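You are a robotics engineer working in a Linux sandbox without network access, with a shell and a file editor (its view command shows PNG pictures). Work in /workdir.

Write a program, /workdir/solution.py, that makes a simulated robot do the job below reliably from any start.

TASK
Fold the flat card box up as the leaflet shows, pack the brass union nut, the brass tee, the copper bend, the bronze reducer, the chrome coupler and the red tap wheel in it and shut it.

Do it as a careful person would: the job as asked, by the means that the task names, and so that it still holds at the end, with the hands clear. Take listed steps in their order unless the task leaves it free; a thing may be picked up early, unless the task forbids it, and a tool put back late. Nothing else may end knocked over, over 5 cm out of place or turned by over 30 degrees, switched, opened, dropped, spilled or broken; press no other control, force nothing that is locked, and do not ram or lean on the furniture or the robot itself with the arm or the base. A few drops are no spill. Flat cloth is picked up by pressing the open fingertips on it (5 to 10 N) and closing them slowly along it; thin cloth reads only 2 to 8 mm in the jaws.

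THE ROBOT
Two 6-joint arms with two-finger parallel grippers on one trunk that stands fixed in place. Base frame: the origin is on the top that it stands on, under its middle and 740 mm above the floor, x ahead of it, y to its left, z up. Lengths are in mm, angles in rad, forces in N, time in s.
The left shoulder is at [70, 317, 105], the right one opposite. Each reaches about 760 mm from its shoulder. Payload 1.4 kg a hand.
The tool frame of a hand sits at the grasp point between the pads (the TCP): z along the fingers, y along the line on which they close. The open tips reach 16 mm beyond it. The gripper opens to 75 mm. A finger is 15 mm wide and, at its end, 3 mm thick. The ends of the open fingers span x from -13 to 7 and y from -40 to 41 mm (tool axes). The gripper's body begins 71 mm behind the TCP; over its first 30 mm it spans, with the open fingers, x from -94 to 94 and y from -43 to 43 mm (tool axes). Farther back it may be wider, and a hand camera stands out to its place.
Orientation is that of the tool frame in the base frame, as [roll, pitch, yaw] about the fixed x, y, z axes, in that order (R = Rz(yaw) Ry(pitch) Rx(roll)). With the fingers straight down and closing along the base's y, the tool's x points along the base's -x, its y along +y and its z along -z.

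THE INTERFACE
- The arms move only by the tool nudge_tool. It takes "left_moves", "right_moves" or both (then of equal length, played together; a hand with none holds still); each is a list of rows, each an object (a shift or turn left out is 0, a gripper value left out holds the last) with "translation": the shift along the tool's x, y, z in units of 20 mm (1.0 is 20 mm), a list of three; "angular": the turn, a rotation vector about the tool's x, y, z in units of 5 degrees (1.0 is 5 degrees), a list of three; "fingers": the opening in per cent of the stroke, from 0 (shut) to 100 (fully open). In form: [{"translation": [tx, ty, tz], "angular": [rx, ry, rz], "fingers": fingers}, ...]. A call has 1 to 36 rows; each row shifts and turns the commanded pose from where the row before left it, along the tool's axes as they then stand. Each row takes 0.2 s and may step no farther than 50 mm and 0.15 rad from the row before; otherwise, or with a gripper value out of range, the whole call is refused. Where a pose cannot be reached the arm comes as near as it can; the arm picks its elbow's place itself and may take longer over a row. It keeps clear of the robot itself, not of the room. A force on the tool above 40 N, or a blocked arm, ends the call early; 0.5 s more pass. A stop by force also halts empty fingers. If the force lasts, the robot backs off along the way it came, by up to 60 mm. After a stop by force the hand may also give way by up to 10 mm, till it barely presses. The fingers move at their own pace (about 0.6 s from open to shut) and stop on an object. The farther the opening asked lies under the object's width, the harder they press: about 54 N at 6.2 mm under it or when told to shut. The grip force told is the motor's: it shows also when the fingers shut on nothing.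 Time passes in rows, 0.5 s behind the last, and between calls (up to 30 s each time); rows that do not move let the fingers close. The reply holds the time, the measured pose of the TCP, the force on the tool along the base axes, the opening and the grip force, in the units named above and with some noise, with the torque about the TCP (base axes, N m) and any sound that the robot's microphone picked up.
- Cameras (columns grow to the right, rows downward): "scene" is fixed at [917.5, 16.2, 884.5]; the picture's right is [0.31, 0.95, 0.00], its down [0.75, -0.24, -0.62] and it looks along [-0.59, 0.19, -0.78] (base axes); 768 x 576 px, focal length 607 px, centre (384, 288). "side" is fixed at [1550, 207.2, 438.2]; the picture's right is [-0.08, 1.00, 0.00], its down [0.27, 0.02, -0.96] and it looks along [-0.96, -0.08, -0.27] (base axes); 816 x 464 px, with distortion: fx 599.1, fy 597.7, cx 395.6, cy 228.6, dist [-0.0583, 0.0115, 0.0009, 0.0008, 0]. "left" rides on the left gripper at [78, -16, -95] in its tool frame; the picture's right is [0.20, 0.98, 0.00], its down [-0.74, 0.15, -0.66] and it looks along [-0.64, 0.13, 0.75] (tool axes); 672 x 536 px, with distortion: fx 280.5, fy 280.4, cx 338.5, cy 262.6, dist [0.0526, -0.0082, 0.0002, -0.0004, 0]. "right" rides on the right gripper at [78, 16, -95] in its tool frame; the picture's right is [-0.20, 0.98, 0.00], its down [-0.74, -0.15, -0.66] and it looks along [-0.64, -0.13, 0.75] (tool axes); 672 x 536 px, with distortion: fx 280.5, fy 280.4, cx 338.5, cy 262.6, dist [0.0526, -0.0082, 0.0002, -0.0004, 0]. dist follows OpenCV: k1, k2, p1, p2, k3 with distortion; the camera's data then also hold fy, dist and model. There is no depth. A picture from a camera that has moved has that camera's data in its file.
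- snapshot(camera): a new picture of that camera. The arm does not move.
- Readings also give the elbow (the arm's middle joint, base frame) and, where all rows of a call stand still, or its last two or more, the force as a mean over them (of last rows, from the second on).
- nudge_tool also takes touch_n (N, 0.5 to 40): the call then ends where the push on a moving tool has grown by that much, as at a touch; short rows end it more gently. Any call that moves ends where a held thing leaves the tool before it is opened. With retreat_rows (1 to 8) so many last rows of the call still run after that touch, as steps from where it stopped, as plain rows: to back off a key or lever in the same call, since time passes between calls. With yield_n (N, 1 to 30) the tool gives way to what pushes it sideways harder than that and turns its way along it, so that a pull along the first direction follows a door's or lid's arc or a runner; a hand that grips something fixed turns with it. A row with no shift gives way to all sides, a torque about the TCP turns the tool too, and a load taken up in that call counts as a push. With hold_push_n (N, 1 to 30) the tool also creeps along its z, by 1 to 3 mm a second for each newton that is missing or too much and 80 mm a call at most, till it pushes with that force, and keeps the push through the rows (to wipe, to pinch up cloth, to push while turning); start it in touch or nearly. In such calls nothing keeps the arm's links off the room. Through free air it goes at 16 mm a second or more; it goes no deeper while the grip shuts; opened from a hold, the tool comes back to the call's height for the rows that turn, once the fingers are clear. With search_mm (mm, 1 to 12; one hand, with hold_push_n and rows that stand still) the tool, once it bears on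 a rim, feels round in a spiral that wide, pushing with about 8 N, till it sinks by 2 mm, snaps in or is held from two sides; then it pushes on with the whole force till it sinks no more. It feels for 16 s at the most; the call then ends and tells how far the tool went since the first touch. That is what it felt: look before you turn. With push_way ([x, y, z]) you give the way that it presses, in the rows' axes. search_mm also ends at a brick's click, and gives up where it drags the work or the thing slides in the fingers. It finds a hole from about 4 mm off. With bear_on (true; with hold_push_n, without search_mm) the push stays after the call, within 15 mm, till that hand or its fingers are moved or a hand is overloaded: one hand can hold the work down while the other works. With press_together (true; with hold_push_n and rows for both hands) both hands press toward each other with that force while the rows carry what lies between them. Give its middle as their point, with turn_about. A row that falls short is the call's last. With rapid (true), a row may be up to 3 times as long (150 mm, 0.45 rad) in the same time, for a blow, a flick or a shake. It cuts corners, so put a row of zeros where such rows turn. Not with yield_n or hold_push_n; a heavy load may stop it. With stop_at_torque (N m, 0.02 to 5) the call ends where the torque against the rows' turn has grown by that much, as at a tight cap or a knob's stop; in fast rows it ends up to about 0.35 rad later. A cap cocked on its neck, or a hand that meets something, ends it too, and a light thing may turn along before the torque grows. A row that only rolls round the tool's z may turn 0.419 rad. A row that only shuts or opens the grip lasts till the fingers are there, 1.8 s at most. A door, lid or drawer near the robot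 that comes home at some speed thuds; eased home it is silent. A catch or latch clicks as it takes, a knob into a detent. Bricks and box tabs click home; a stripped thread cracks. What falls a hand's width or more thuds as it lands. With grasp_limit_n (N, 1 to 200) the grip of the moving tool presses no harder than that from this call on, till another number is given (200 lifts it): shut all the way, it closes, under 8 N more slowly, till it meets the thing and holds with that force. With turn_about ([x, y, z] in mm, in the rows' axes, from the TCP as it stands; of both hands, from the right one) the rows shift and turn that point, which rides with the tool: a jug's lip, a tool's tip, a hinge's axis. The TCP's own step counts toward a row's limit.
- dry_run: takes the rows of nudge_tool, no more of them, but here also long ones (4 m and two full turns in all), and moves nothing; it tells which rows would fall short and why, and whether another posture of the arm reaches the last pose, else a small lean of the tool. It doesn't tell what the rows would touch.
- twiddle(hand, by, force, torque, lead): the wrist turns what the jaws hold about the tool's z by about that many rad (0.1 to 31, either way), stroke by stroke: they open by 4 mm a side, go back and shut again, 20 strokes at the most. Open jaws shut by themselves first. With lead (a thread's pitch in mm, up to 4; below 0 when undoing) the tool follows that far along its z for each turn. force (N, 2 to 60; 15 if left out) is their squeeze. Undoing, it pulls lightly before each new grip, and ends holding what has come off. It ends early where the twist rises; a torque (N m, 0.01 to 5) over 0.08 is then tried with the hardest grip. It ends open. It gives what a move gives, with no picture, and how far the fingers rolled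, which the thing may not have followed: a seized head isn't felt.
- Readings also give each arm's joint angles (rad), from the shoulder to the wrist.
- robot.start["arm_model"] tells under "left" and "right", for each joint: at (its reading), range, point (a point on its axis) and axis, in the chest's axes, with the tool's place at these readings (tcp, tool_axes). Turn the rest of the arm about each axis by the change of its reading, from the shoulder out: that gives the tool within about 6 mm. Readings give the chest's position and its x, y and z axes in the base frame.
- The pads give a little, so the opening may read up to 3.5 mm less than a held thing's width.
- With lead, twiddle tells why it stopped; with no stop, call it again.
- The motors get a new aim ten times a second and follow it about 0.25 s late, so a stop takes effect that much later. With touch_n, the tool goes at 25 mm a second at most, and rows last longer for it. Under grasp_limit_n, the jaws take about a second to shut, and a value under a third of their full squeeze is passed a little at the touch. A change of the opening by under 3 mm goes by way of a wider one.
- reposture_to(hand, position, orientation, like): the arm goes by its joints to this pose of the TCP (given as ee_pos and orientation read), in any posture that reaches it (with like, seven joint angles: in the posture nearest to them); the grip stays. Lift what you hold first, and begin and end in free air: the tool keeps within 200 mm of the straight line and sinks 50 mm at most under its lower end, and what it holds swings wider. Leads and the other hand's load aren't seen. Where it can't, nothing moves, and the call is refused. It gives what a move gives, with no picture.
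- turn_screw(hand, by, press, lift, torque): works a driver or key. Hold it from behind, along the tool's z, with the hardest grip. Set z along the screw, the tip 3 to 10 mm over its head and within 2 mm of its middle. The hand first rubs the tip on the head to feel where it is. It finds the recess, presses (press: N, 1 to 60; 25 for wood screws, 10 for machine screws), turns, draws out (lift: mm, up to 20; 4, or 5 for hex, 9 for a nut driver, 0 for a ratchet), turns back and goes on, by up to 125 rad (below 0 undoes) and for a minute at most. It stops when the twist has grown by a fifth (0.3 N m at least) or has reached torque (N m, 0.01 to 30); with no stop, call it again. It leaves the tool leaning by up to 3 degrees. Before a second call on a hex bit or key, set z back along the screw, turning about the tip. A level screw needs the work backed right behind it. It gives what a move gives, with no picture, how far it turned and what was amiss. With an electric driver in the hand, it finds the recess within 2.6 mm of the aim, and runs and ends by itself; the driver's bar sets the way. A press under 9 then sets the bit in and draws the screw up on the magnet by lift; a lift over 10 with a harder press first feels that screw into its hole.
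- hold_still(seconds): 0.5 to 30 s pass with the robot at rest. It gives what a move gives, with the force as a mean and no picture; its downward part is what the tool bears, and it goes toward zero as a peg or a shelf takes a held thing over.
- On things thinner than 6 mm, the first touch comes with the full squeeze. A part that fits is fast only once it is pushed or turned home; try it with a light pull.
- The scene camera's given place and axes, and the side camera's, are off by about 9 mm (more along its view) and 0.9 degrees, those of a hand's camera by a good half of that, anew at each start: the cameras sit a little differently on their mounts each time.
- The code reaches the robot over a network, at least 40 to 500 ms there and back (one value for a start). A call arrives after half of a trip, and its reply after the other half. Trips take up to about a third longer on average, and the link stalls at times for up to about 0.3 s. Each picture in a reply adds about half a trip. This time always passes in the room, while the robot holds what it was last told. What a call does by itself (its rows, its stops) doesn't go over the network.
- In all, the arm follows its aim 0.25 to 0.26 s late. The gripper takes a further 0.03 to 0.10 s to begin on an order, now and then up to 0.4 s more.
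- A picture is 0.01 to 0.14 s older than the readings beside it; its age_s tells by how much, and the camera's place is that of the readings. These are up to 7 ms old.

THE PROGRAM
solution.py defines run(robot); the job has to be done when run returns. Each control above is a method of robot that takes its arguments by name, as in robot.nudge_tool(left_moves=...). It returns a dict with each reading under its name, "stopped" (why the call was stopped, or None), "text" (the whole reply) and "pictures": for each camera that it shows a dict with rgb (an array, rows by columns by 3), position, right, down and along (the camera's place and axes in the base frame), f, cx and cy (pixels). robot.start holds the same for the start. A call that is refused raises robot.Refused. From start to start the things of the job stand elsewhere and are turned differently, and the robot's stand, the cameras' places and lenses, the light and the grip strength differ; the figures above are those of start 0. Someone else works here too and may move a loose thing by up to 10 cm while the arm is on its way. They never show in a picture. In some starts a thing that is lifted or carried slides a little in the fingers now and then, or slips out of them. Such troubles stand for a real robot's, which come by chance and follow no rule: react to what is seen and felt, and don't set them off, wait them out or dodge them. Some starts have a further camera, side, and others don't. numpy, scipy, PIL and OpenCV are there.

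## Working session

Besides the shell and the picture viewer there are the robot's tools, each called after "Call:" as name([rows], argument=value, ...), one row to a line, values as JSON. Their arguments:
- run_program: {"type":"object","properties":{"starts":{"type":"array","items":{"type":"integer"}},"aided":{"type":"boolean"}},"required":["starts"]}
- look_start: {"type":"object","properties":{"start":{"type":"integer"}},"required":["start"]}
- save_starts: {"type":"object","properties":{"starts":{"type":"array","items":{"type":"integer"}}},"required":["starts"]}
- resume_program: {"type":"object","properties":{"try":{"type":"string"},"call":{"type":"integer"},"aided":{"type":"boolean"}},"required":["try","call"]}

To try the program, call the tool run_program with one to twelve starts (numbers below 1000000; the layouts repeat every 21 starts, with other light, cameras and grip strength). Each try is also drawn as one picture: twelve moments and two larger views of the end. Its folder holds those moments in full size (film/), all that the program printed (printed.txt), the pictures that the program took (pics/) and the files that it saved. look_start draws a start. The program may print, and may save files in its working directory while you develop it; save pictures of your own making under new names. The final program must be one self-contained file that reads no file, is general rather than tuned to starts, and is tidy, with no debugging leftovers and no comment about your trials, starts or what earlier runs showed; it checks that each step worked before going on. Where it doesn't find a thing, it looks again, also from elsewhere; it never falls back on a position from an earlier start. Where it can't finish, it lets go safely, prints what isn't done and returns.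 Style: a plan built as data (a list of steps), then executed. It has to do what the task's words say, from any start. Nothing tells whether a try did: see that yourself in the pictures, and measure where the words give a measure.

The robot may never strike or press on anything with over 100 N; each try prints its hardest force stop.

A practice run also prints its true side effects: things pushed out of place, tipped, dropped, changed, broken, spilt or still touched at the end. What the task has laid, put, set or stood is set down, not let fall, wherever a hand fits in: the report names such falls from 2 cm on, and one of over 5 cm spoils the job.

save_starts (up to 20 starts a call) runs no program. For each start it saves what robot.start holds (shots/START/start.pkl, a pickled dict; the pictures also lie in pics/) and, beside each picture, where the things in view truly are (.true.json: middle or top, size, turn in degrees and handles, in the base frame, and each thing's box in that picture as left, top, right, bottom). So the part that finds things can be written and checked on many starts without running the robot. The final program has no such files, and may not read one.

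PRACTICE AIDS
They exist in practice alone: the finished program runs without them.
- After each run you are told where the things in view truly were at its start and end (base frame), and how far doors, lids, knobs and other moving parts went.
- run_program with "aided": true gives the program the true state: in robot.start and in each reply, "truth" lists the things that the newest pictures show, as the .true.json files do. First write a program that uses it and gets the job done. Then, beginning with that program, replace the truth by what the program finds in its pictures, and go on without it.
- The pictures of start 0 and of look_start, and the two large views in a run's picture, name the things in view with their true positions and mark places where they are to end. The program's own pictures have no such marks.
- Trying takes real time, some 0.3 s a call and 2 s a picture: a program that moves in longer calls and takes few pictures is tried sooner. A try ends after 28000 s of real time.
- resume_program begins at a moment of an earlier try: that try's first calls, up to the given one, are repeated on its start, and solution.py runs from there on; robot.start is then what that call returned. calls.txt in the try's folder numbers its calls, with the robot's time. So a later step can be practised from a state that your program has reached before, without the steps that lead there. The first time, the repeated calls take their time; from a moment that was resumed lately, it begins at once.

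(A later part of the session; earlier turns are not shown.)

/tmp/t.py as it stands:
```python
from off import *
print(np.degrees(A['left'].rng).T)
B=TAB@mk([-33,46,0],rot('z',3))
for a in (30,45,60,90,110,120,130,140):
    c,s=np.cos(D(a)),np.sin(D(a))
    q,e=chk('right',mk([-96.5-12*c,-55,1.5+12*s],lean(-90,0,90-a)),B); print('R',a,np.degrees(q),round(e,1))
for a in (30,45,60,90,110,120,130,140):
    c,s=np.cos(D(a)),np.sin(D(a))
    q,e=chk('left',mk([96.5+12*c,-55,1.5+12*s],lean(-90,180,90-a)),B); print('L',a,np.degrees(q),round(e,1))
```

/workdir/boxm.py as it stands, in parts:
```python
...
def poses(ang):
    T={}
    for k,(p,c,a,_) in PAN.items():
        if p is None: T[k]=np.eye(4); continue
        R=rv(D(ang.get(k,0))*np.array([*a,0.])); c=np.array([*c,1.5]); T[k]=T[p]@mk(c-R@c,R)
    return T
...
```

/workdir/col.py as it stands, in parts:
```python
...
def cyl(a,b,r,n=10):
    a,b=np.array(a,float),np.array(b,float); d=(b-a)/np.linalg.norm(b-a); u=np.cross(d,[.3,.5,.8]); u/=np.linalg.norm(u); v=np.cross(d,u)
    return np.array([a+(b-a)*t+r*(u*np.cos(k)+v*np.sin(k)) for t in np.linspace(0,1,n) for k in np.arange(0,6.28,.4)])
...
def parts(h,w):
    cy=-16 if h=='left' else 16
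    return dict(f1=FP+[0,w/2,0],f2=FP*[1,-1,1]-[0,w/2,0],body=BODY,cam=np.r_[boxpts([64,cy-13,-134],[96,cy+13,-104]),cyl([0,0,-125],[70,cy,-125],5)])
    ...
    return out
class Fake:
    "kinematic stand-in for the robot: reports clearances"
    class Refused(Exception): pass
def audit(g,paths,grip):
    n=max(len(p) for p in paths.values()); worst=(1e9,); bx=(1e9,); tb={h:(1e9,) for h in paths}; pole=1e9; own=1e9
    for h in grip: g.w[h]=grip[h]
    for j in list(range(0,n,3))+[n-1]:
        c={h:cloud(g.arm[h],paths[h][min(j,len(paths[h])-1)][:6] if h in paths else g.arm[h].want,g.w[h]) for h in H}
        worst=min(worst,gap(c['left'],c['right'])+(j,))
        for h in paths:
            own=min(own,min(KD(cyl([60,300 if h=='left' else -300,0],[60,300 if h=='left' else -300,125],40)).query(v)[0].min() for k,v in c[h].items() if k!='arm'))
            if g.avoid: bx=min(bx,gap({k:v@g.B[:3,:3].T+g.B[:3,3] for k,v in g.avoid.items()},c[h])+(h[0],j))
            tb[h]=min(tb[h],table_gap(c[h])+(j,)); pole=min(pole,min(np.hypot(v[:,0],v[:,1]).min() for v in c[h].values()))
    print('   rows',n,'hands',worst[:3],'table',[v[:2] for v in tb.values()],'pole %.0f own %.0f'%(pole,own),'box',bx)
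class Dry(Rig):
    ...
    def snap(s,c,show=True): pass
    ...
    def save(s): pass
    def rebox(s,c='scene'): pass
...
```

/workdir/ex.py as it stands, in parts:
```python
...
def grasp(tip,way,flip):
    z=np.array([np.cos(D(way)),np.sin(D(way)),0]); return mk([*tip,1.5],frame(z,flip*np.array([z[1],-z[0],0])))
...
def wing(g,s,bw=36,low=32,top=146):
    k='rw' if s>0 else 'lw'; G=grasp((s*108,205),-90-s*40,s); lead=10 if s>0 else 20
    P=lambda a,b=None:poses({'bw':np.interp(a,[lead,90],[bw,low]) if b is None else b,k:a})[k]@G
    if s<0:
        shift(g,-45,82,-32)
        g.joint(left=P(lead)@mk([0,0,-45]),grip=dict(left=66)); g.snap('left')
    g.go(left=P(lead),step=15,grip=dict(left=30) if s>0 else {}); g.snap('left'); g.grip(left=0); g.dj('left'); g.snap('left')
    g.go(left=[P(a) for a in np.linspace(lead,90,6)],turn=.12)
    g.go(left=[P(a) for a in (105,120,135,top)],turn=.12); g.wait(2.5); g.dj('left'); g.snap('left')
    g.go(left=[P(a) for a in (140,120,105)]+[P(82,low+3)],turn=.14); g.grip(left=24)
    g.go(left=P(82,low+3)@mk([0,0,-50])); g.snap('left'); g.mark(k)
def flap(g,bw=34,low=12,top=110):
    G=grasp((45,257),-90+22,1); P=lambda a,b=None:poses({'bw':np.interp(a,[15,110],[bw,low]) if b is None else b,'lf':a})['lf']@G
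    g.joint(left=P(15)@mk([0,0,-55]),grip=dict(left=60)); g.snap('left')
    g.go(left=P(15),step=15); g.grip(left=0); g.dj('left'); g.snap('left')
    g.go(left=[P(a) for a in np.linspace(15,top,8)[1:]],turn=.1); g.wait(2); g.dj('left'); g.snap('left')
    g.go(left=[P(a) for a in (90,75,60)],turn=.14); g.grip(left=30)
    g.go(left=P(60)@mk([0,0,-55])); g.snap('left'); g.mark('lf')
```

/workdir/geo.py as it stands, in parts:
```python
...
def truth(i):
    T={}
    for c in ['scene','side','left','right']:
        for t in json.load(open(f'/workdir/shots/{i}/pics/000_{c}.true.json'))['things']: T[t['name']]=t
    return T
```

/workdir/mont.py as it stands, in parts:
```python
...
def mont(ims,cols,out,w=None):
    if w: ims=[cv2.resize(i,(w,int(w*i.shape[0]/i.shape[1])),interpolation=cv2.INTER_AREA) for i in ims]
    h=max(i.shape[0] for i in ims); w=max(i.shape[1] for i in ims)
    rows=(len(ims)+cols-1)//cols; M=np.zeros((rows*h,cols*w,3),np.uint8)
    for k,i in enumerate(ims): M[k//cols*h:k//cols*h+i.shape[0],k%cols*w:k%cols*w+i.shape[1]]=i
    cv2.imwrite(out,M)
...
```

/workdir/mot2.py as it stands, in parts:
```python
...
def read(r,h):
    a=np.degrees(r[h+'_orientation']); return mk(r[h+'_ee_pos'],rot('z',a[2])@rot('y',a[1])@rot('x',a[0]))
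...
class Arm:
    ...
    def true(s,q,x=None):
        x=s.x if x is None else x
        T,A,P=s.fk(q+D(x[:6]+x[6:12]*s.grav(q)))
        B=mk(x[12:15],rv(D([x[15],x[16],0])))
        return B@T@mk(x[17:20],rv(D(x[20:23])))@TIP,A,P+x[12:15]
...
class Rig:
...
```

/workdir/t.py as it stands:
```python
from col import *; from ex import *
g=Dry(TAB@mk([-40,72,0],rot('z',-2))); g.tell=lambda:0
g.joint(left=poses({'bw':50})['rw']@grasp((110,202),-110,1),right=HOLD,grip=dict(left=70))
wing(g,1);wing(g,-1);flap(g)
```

View /workdir/v/leaf.png

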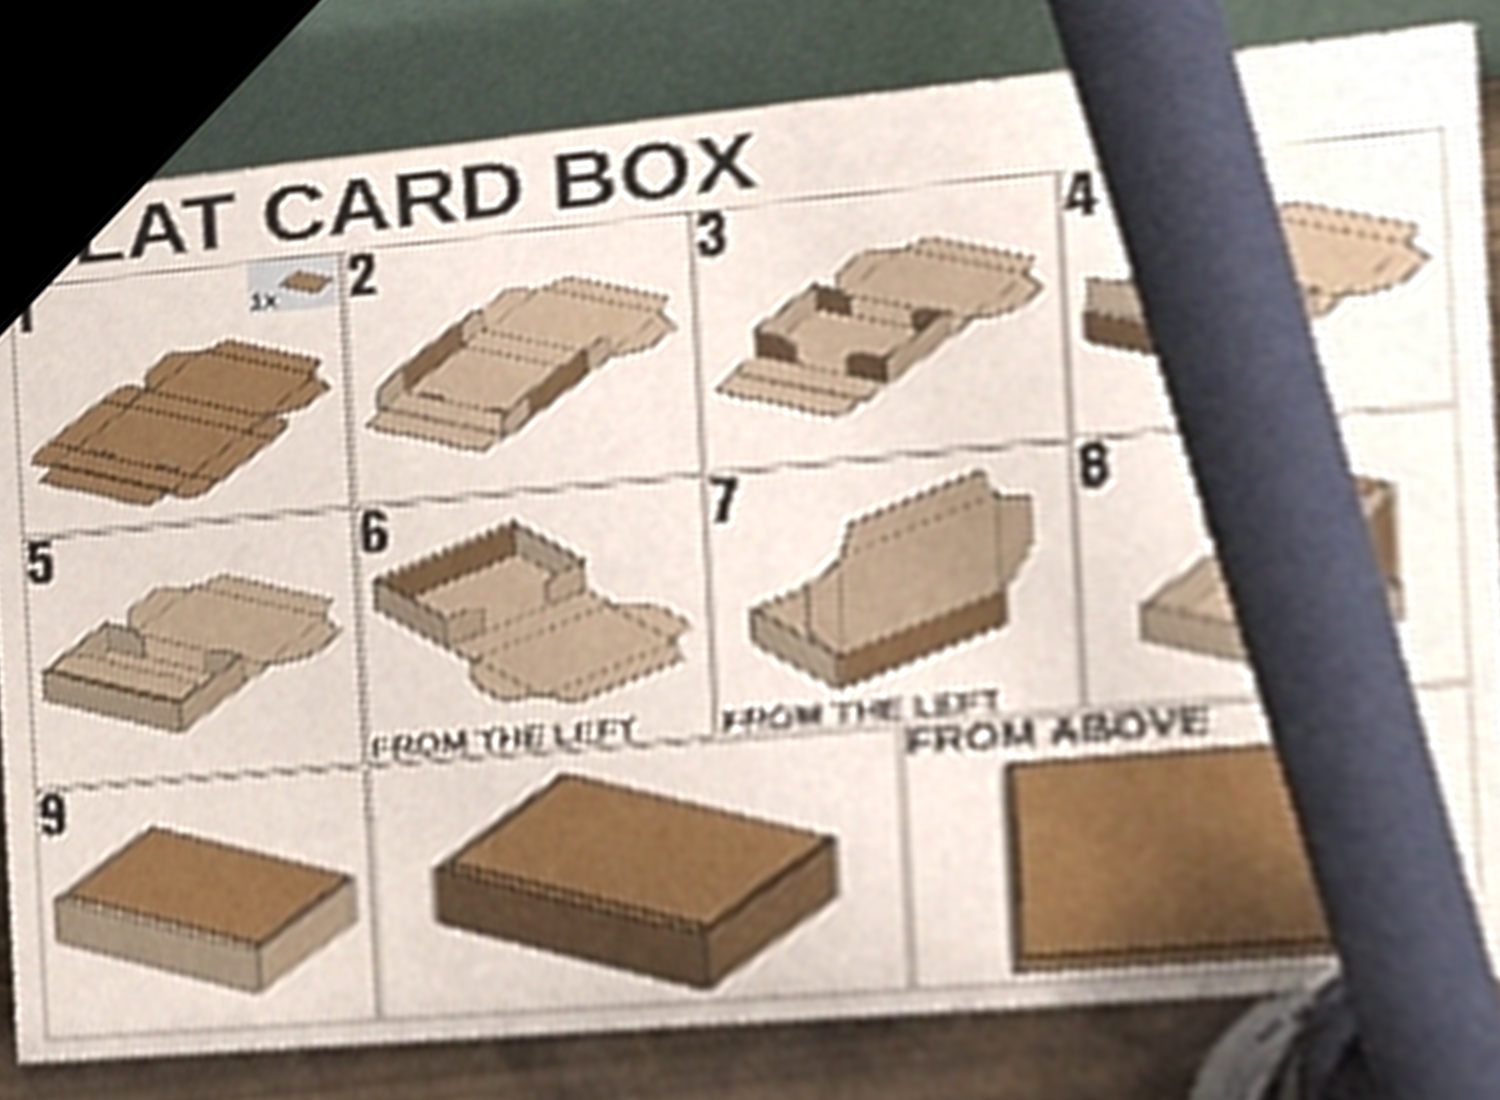

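```bash
cd /workdir; cat s5.py; echo ------; cat s4.py; echo -----; cat mont.py; cat runs/036_start0/calls.txt | tail -8
```

```text
from col import *; from ex import *
g=Dry(); L=g.arm['left']
def rep(G,t):
    q=L.ik(G)[0]; T,A,P=L.fk(q); c=cloud(L,q,3)
    print(t,np.degrees(q).round(),'P',P[1:].round().tolist(),{k:round(np.hypot(v[:,0],v[:,1]).min()) for k,v in c.items()},'own',{k:round(KD(cyl([60,300,0],P[1],40)).query(v)[0].min()) for k,v in c.items() if k!='arm'})
B=TAB@mk([-39.6,70.8,0],rot('z',-2))
for a in (120,130,140,153): rep(B@poses({'bw':18,'rw':a})['rw']@grasp((113,206),-142,1),a)
B=TAB@mk([-43,78.6,0]); rep(B@poses({'bw':32,'rw':158})['rw']@grasp((108,211),-130,1),'034')
B=TAB@mk([-50,77,0],rot('z',-32)); rep(B@poses({'bw':46,'lw':20})['lw']@grasp((-108,211),-50,-1)@mk([0,0,-45]),'034l')
------
from geo import *
TABi=None
from mot2 import *
N=['brass union nut','brass tee','copper bend','bronze reducer','chrome coupler','red tap wheel']
for i in range(20):
    T=truth(i); P=np.array([T[n]['centre'][:2] for n in N if n in T]); c=P.mean(0); yaw=[T[n]['yaw'] for n in N if n in T][0]
    t=(inv(TAB)@[*c,0,1])[:2]; C=np.array([[sx*115,sy*85] for sx in(-1,1) for sy in(-1,1)])@rot('z',yaw-45)[:2,:2].T+t
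    sh=T.get('pink t-shirt',{}).get('centre',[0,0])
    print(i,len(P),c.round(),yaw,'table',t.round(),'min u corner',C[C[:,0].argmin()].round(),'shirt',(inv(TAB)@[*sh[:2],0,1])[:2].round(),[k for k in T if 'box' not in k and k not in N and 'shirt' not in k])
-----
import cv2, numpy as np, sys, glob
def mont(ims,cols,out,w=None):
    if w: ims=[cv2.resize(i,(w,int(w*i.shape[0]/i.shape[1])),interpolation=cv2.INTER_AREA) for i in ims]
    h=max(i.shape[0] for i in ims); w=max(i.shape[1] for i in ims)
    rows=(len(ims)+cols-1)//cols; M=np.zeros((rows*h,cols*w,3),np.uint8)
    for k,i in enumerate(ims): M[k//cols*h:k//cols*h+i.shape[0],k%cols*w:k%cols*w+i.shape[1]]=i
    cv2.imwrite(out,M)
if __name__=='__main__':
    cols,w=int(sys.argv[1]),int(sys.argv[2]); ims=[]
    for f in sys.argv[3:]:
        i=cv2.imread(f); cv2.putText(i,f.split('/')[-1][:-4],(5,22),0,0.7,(0,255,255),2); ims.append(i)
    mont(ims,cols,'/workdir/v/a.png',w)
182 325.6 s nudge_tool
183 326.7 s nudge_tool
184 326.9 s snapshot
185 329.7 s nudge_tool
186 330.8 s nudge_tool
187 331.0 s snapshot
188 334.3 s nudge_tool
189 334.5 s snapshot
```

View /workdir/runs/036_start0/pics/229_scene.png

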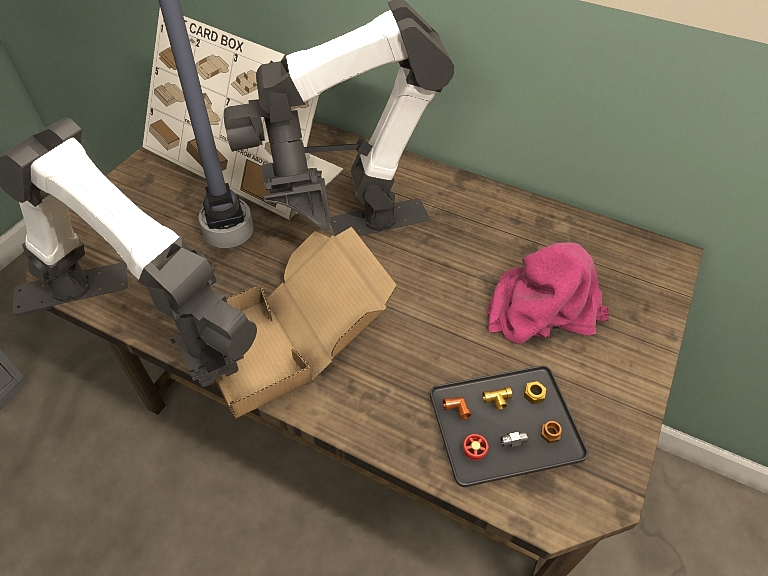

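```bash
cd /workdir; cat > s6.py <<'E'
from col import *; from ex import *
import itertools
g=Dry(); L=g.arm['left']; R=g.arm['right']
def seg(v,a,b):
    d=b-a; t=np.clip((v-a)@d/(d@d),0,1); return np.linalg.norm(v-a-t[:,None]*d,axis=1).min()
PT={k:v[::3] for k,v in parts('left',30).items()}; ALL=np.concatenate(list(PT.values()))
def clear(G,arm=L):
    q,e=arm.ik(G); T,A,P=arm.true(q); v=ALL@T[:3,:3].T+T[:3,3]; b=np.array([60,300,0.])
    own=min(seg(v,b,b+[0,0,125])-40,seg(v,P[1],P[2])-35)
    w=np.r_[v,cyl(P[3],P[4],35),cyl(P[4]-30*A[4],P[4]+30*A[4],32)]
    return own,np.hypot(w[:,0],w[:,1]).min(),e+arm.tilt,np.degrees(np.minimum(q-arm.rng[:,0],arm.rng[:,1]-q).min())
if __name__=='__main__':
  B=TAB@mk([-43.2,75.7,0],rot('z',-32)); 
  print('036',clear(B@poses({'bw':36,'lw':20})['lw']@grasp((-108,205),-50,-1)@mk([0,0,-45])))
  B=TAB@mk([-50,77,0],rot('z',-32)); print('034',clear(B@poses({'bw':46,'lw':20})['lw']@grasp((-108,211),-50,-1)@mk([0,0,-45])))
  out=[]
  for u,v,yaw,tau,lead,fl in itertools.product((-45,-20,5),(55,75),(-20,-32,-45,-60),(40,50),(10,20),(-1,1)):
    B=TAB@mk([u,v,0],rot('z',yaw)); G=grasp((-108,205),-90+tau,fl)
    P=lambda a:B@poses({'bw':np.interp(a,[lead,90],[36,32]),'lw':a})['lw']@G
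    C=np.array([clear(x) for x in [P(lead)@mk([0,0,-45])]+[P(a) for a in (lead,45,75,110,146)]])
    out.append((min(C[:,0].min()-15,C[:,1].min()-60) if C[:,2].max()<3 else -100-C[:,2].max(),u,v,yaw,tau,lead,fl,C[:,0].min().round(),C[:,1].min().round(),C[:,3].min().round()))
  out.sort(reverse=True)
  for o in out[:25]: print(np.round(o))
E
time python3 s6.py
```

```text
036 (np.float64(-3.852709199472887), np.float64(93.58695854506936), np.float64(0.1533903324756477), np.float64(13.214225403919574))
034 (np.float64(35.865634416171616), np.float64(62.43213851662411), np.float64(0.15247731020202115), np.float64(10.181984150135284))
[ 22.   5.  55. -32.  40.  20.  -1.  37. 121.   3.]
[ 14. -20.  55. -32.  40.  20.  -1.  29.  96.   7.]
[  6.   5.  55. -32.  40.  10.  -1.  21. 132.   3.]
[  5. -45.  55. -32.  40.  20.  -1.  20.  75.  11.]
[  2. -20.  55. -32.  40.  10.  -1.  17. 107.   7.]
[ -0.   5.  75. -32.  40.  20.  -1.  15. 128.   3.]
[ -4. -45.  55. -32.  40.  10.  -1.  11.  77.  11.]
[-11.   5.  55. -20.  40.  10.  -1.   4.  58.  18.]
[-11.   5.  55. -20.  40.  20.  -1.  15.  49.  18.]
[-12. -45.  55. -32.  50.  20.  -1.  11.  48.   3.]
[-12. -20.  75. -32.  40.  20.  -1.   3. 105.   6.]
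[-18. -45.  75. -32.  40.  20.  -1.  -3.  78.  10.]
[-18. -45.  55. -32.  50.  10.  -1.  -3.  48.   3.]
[-18.   5.  75. -20.  40.  20.  -1.  -3.  63.  13.]
[-20.   5.  75. -32.  40.  10.  -1.  -5. 138.   3.]
[-21. -20.  75. -20.  40.  20.  -1.   6.  39.  11.]
[-21. -20.  55. -20.  40.  10.  -1.   7.  39.  17.]
[-22. -45.  75. -32.  50.  20.  -1.  -7.  47.   3.]
[-23. -20.  75. -20.  40.  10.  -1.  -8.  40.  10.]
[-24. -20.  75. -32.  40.  10.  -1.  -9. 106.   6.]
[-24.   5.  75. -20.  50.  10.  -1.  -9.  39.   6.]
[-27. -45.  75. -32.  40.  10.  -1. -12.  79.  10.]
[-30. -20.  55. -20.  40.  20.  -1.  19.  30.  18.]
[-30.   5.  75. -20.  50.  20.  -1.   5.  30.   7.]
[-31.   5.  55. -20.  50.  10.  -1.   3.  29.   8.]
real	0m13.248s
user	0m13.391s
sys	0m0.032s
```

```bash
cd /workdir; sed -i 's/shift(g,-45,82,-32)/shift(g,-10,62,-32)/; s/lead=10 if s>0 else 20/lead=10 if s>0 else 18/' ex.py
python3 - <<'E'
import re
s=open('/workdir/col.py').read()
s=s.replace("""            if g.avoid:""","""            P=g.arm[h].true(paths[h][min(j,len(paths[h])-1)][:6])[2]; own=min(own,min(seg(v,P[1],P[2])-35+15 for k,v in c[h].items() if k!='arm'))
            if g.avoid:""")
s=s.replace("class Fake:","""def seg(v,a,b):
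    d=b-a; t=np.clip((v-a)@d/(d@d),0,1); return np.linalg.norm(v-a-t[:,None]*d,axis=1).min()
class Fake:""")
open('/workdir/col.py','w').write(s)
E
python3 t.py | tail -20
cat > solution.py <<'E'
import sys; sys.path.insert(0,'/workdir')
from ex import *
def run(robot):
    g=Rig(robot,('036_start0','rw')); g.rebox('right')
    wing(g,-1); flap(g)
    g.snap('scene'); g.save()
E
```

```text
MARK rw 11.200000000000001
   rows 7 hands (146, 'body', 'arm') table [(12, 'f1')] pole 238 own 163 box (1000000000.0,)
   rows 2 hands (157, 'body', 'arm') table [(12, 'f1')] pole 241 own 183 box (1000000000.0,)
   rows 15 hands (155, 'f2', 'cam') table [(83, 'arm')] pole 94 own 37 box (1000000000.0,)
   rows 3 hands (177, 'f1', 'f1') table [(57, 'f2')] pole 111 own 38 box (1000000000.0,)
   rows 1 hands (188, 'body', 'cam') table [(80, 'body')] pole 111 own 48 box (1000000000.0,)
   rows 16 hands (146, 'body', 'body') table [(80, 'body')] pole 106 own 48 box (1000000000.0,)
   rows 11 hands (144, 'f1', 'body') table [(79, 'f1')] pole 212 own 73 box (1000000000.0,)
   rows 9 hands (141, 'f1', 'cam') table [(80, 'f1')] pole 180 own 76 box (1000000000.0,)
   rows 1 hands (140, 'f1', 'cam') table [(90, 'f2')] pole 180 own 76 box (1000000000.0,)
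   rows 2 hands (155, 'f1', 'cam') table [(93, 'arm')] pole 179 own 88 box (1000000000.0,)
MARK lw 24.6
   rows 15 hands (165, 'body', 'arm') table [(93, 'arm')] pole 196 own 78 box (1000000000.0,)
   rows 4 hands (210, 'f2', 'f1') table [(87, 'f1')] pole 240 own 105 box (1000000000.0,)
   rows 1 hands (229, 'f2', 'f1') table [(98, 'arm')] pole 250 own 110 box (1000000000.0,)
   rows 14 hands (76, 'arm', 'arm') table [(47, 'f2')] pole 246 own 113 box (1000000000.0,)
   rows 6 hands (101, 'arm', 'arm') table [(55, 'f2')] pole 251 own 132 box (1000000000.0,)
   rows 1 hands (202, 'body', 'arm') table [(82, 'f1')] pole 264 own 132 box (1000000000.0,)
   rows 2 hands (206, 'body', 'arm') table [(98, 'arm')] pole 262 own 132 box (1000000000.0,)
MARK lf 33.2
```

Call:
resume_program(try="036_start0", call=184, aided=true)

```text
start 0: the program ran to its end; ended at 373 s after 31 calls; force stops 0; side effects: carton front is still touched; carton inner is still touched; picture: runs/037_start0/film.png
truly, at the start (base frame, mm): flat card box middle [255.0, 144.0, 2.0], turned 40.0 degrees; brass union nut middle [527.0, 415.0, 12.0], turned -96.0 degrees; flat card box inside top [254.0, 145.0, 3.0], turned 40.0 degrees; brass tee middle [520.0, 353.0, 14.0], turned -96.0 degrees; copper bend middle [514.0, 283.0, 13.0], turned -96.0 degrees; bronze reducer middle [597.0, 408.0, 14.0], turned -96.0 degrees; chrome coupler middle [591.0, 346.0, 14.0], turned -96.0 degrees; red tap wheel middle [585.0, 284.0, 13.0], turned -96.0 degrees; pink t-shirt middle [361.0, 523.0, 35.0], its own corners (two of the hem, then the upper outer ends) [[415.0, 462.0, 2.0], [349.0, 503.0, 1.0], [419.0, 604.0, 1.0], [353.0, 428.0, 3.0]], the middle of its top edge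 [334.0, 625.0, 2.0], 17% lying open; flat card box right lid wing middle [223.0, 353.0, 2.0], turned to 0.0 degrees (shut 90.0, open 0.0); flat card box lid flap middle [89.0, 344.0, 2.0], turned to 0.0 degrees (shut 90.0, open 0.0); flat card box lid middle [141.0, 281.0, 2.0], turned to -0.0 degrees (shut 90.0, open 0.0); flat card box right back ear middle [289.0, 290.0, 2.0], turned to 0.0 degrees (shut 90.0, open 0.0); flat card box inner wall middle [346.0, 34.0, 2.0], turned to 0.0 degrees (shut 90.0, open 0.0); flat card box back wall middle [197.0, 214.0, 2.0], turned to -0.0 degrees (shut 90.0, open 0.0); flat card box left front ear middle [224.0, -5.0, 2.0], turned to -0.0 degrees (shut 90.0, open 0.0)
truly, at the end (base frame, mm): flat card box middle [346.0, 0.0, 2.0], turned 13.0 degrees; brass union nut middle [527.0, 415.0, 12.0], turned -96.0 degrees; flat card box inside top [345.0, 2.0, 3.0], turned 13.0 degrees; brass tee middle [520.0, 353.0, 14.0], turned -96.0 degrees; copper bend middle [514.0, 283.0, 13.0], turned -96.0 degrees; bronze reducer middle [597.0, 408.0, 14.0], turned -96.0 degrees; chrome coupler middle [591.0, 346.0, 14.0], turned -96.0 degrees; red tap wheel middle [585.0, 284.0, 13.0], turned -96.0 degrees; flat card box inner wall middle [359.0, -61.0, 25.0], turned to 98.2 degrees (shut 90.0, open 0.0); flat card box front wall middle [361.0, -67.0, 24.0], turned to 89.9 degrees (shut 90.0, open 0.0); flat card box wall top middle [360.0, -64.0, 47.0], turned to 82.4 degrees (shut 90.0, open 0.0); flat card box left front ear middle [293.0, -79.0, 25.0], turned to 89.6 degrees (shut 90.0, open 0.0); flat card box lid flap middle [295.0, 223.0, 93.0], turned to 57.9 degrees (shut 90.0, open 0.0); flat card box right front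 ear middle [427.0, -49.0, 25.0], turned to 89.6 degrees (shut 90.0, open 0.0); flat card box left side middle [251.0, -21.0, 24.0], turned to 88.9 degrees (shut 90.0, open 0.0); flat card box lid middle [308.0, 164.0, 48.0], turned to -0.2 degrees (shut 90.0, open 0.0)
truly, parts that move: flat card box right lid wing turns from 90 (shut) to 0 (open) degrees: 0 at the start, 0 to 144.4 on the way, 81.8 at the end; flat card box lid flap turns from 90 (shut) to 0 (open) degrees: 0 at the start, 0 to 108 on the way, 57.9 at the end; flat card box lid turns from 90 (shut) to 0 (open) degrees: -0 at the start, -3.5 to 0.5 on the way, -0.2 at the end; flat card box right back ear turns from 90 (shut) to 0 (open) degrees: 0 at the start, 0 to 0 on the way, 0 at the end; flat card box inner wall turns from 90 (shut) to 0 (open) degrees: 0 at the start, 0 to 98.2 on the way, 98.2 at the end; flat card box back wall turns from 90 (shut) to 0 (open) degrees: -0 at the start, -0 to -0 on the way, -0 at the end; flat card box left front ear turns from 90 (shut) to 0 (open) degrees: -0 at the start, -0 to 89.9 on the way, 89.6 at the end; flat card box front wall turns from 90 (shut) to 0 (open) degrees: 90 at the start, 89.8 to 90.5 on the way, 89.9 at the end
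    lidabs 35    r 313 -10 2 43.0 0 iw=98 wt=82 rlw=82
   table frame [-40.3  72.9] -2.0
   r Fj [ 0.3 -0.1 -3.2] told [ 0.8  0.9 -2.5] at [-21.5 -68.2   9.6]
    lidabs 35    bw 36    r 345 0 2 13.0 0 iw=98 wt=82 lid=-2
   table frame [-10.6  57.3] -32.0
    lidabs 35    l 345 0 2 13.0 0 iw=98 wt=82
    lidabs 35    bw 36    l 345 0 2 13.0 0 iw=98 wt=82 lid=-2
   l Fj [ 1.7 -1.4 -1.2] told [ 0.6 -0.2  0.2] at [-106.5  177.    84.8]
    lidabs 36    bw 39    l 345 0 2 13.0 0 iw=98 wt=82 llw=17 lid=-2
   l Fj [ 0.1 -0.1  1.1] told [ 1.8 -0.7  0.4] at [-74.9 179.   82.8]
    lidabs 32    bw 32    l 346 0 2 13.0 0 iw=98 wt=82 llw=145
    lidabs 35    l 346 0 2 13.0 0 iw=98 wt=82 llw=81
MARK lw call 202 t 353.9
    l 346 0 2 13.0 0 iw=98 wt=82
   l Fj [ 0.6 -0.4 -1.2] told [ 1.1 -2.3 -2.1] at [ 41.9 219.4 106. ]
    bw 34    l 346 0 2 13.0 0 iw=98 wt=82 lf=13
   l Fj [ 0.6 -0.5 -0.3] told [-0.2 -3.8 -1. ] at [ 44.7 231.1  53.9]
    lidabs 14    bw 15    l 346 0 2 13.0 0 iw=98 wt=82 lf=108 rlw=82
    bw 25    l 346 0 2 13.0 0 iw=98 wt=82 lf=58
MARK lf call 214 t 372.5
    bw 25    s 346 0 2 13.0 0 iw=98 wt=82 lf=58
```

```bash
cd /workdir; ls runs/037_start0/pics/*.png; f=$(ls runs/037_start0/pics/*.png | tail -2); python3 mont.py 2 700 $f
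```

```text
runs/037_start0/pics/225_left.png
runs/037_start0/pics/226_right.png
runs/037_start0/pics/229_right.png
runs/037_start0/pics/231_left.png
runs/037_start0/pics/233_left.png
runs/037_start0/pics/235_left.png
runs/037_start0/pics/240_left.png
runs/037_start0/pics/244_left.png
runs/037_start0/pics/246_left.png
runs/037_start0/pics/250_left.png
runs/037_start0/pics/253_left.png
runs/037_start0/pics/257_left.png
runs/037_start0/pics/258_scene.png
```

View /workdir/v/a.png

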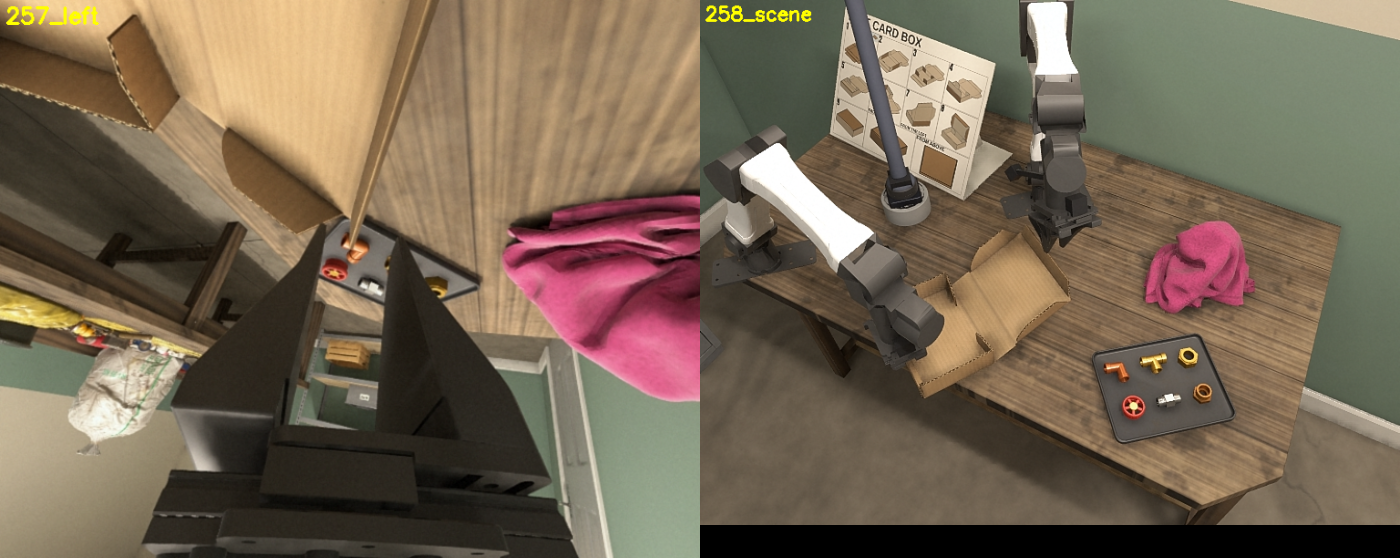

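```bash
cd /workdir; python3 - <<'E'
from geo import *
T=truth(0)
for k,v in T.items():
    if 'box' not in k and 'shirt' not in k: print(v)
E
python3 s4.py | cut -c1-110
python3 - <<'E'
import cv2,json,numpy as np
from mont import mont
import sys; sys.path.insert(0,'/workdir')
ims=[]
for i in range(12):
    t=json.load(open(f'/workdir/shots/{i}/pics/000_scene.true.json'))['things']; im=cv2.imread(f'/workdir/shots/{i}/pics/000_scene.png')
    b=[x for x in t if any(w in x['name'] for w in('brass','copper','bronze','chrome','red'))]
    k=[k for k in b[0] if 'box' in k or 'pic' in k][0]
    c=np.mean([x[k] for x in b],0); cx,cy=int((c[0]+c[2])/2),int((c[1]+c[3])/2)
    im=cv2.copyMakeBorder(im,100,100,100,100,0)
    ims.append(cv2.resize(im[cy+100-75:cy+100+75,cx+100-95:cx+100+95],None,fx=2,fy=2,interpolation=cv2.INTER_CUBIC))
mont(ims,4,'/workdir/v/a.png')
E
```

```text
{'name': 'brass union nut', 'centre': [527.0, 415.0, 12.0], 'size': [36.0, 31.0, 15.0], 'yaw': -96.0, 'tilt': 0, 'foot_top_z': [4.0, 19.0]}
{'name': 'brass tee', 'centre': [520.0, 353.0, 14.0], 'size': [44.0, 31.0, 19.0], 'yaw': -96.0, 'tilt': 0, 'foot_top_z': [4.0, 23.0]}
{'name': 'copper bend', 'centre': [514.0, 283.0, 13.0], 'size': [36.0, 36.0, 19.0], 'yaw': -96.0, 'tilt': 6, 'foot_top_z': [1.0, 26.0]}
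{'name': 'bronze reducer', 'centre': [597.0, 408.0, 14.0], 'size': [33.0, 29.0, 20.0], 'yaw': -96.0, 'tilt': 0, 'foot_top_z': [4.0, 24.0]}
{'name': 'chrome coupler', 'centre': [591.0, 346.0, 14.0], 'size': [38.0, 23.0, 20.0], 'yaw': -96.0, 'tilt': 0, 'foot_top_z': [4.0, 24.0]}
{'name': 'red tap wheel', 'centre': [585.0, 284.0, 13.0], 'size': [38.0, 38.0, 17.0], 'yaw': -96.0, 'tilt': 0, 'foot_top_z': [4.0, 21.0]}
0 6 [556. 348.] -96.0 table [385. 155.] min u corner [242. 148.] shirt [370. 416.] []
1 6 [579. 367.] -113.0 table [414. 151.] min u corner [276. 187.] shirt [370. 416.] []
2 6 [500. 238.] -39.0 table [267. 117.] min u corner [171. 222.] shirt [320. 415.] ['fittings tray']
3 6 [476. 298.] -44.0 table [292. 175.] min u corner [205. 289.] shirt [320. 415.] ['fittings tray']
4 6 [514. 327.] -166.0 table [340. 169.] min u corner [198. 156.] shirt [320. 415.] []
5 6 [512. 287.] -14.0 table [310. 142.] min u corner [178. 197.] shirt [320. 433.] []
6 6 [536. 342.] 157.0 table [366. 164.] min u corner [244. 239.] shirt [320. 419.] []
7 6 [517. 267.] -51.0 table [300. 125.] min u corner [203.  20.] shirt [320. 415.] ['fittings tray']
8 6 [463. 232.] 146.0 table [237. 138.] min u corner [132. 235.] shirt [320. 415.] ['fittings tray']
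9 6 [517. 242.] 35.0 table [282. 106.] min u corner [154.  43.] shirt [271. 415.] ['fittings tray']
10 6 [471. 308.] -125.0 table [296. 186.] min u corner [168. 250.] shirt [271. 415.] ['fittings tray']
11 6 [553. 360.] -74.0 table [391. 165.] min u corner [261. 105.] shirt [320. 418.] []
12 6 [543. 343.] -20.0 table [372. 160.] min u corner [246. 229.] shirt [317. 431.] []
13 6 [457. 184.] -41.0 table [199. 108.] min u corner [106. 217.] shirt [320. 415.] ['fittings tray']
14 6 [488. 228.] -37.0 table [251. 118.] min u corner [151. 220.] shirt [320. 415.] ['fittings tray']
15 6 [574. 301.] 32.0 table [364. 108.] min u corner [233.  51.] shirt [320. 423.] []
16 6 [505. 302.] 3.0 table [316. 157.] min u corner [174. 171.] shirt [320. 415.] ['fittings tray']
17 6 [447. 234.] 176.0 table [227. 151.] min u corner [ 87. 182.] shirt [220. 415.] ['fittings tray']
18 6 [493. 266.] 120.0 table [282. 141.] min u corner [170.  52.] shirt [370. 415.] ['fittings tray']
19 6 [540. 354.] 57.0 table [378. 170.] min u corner [248. 229.] shirt [320. 424.] []
```

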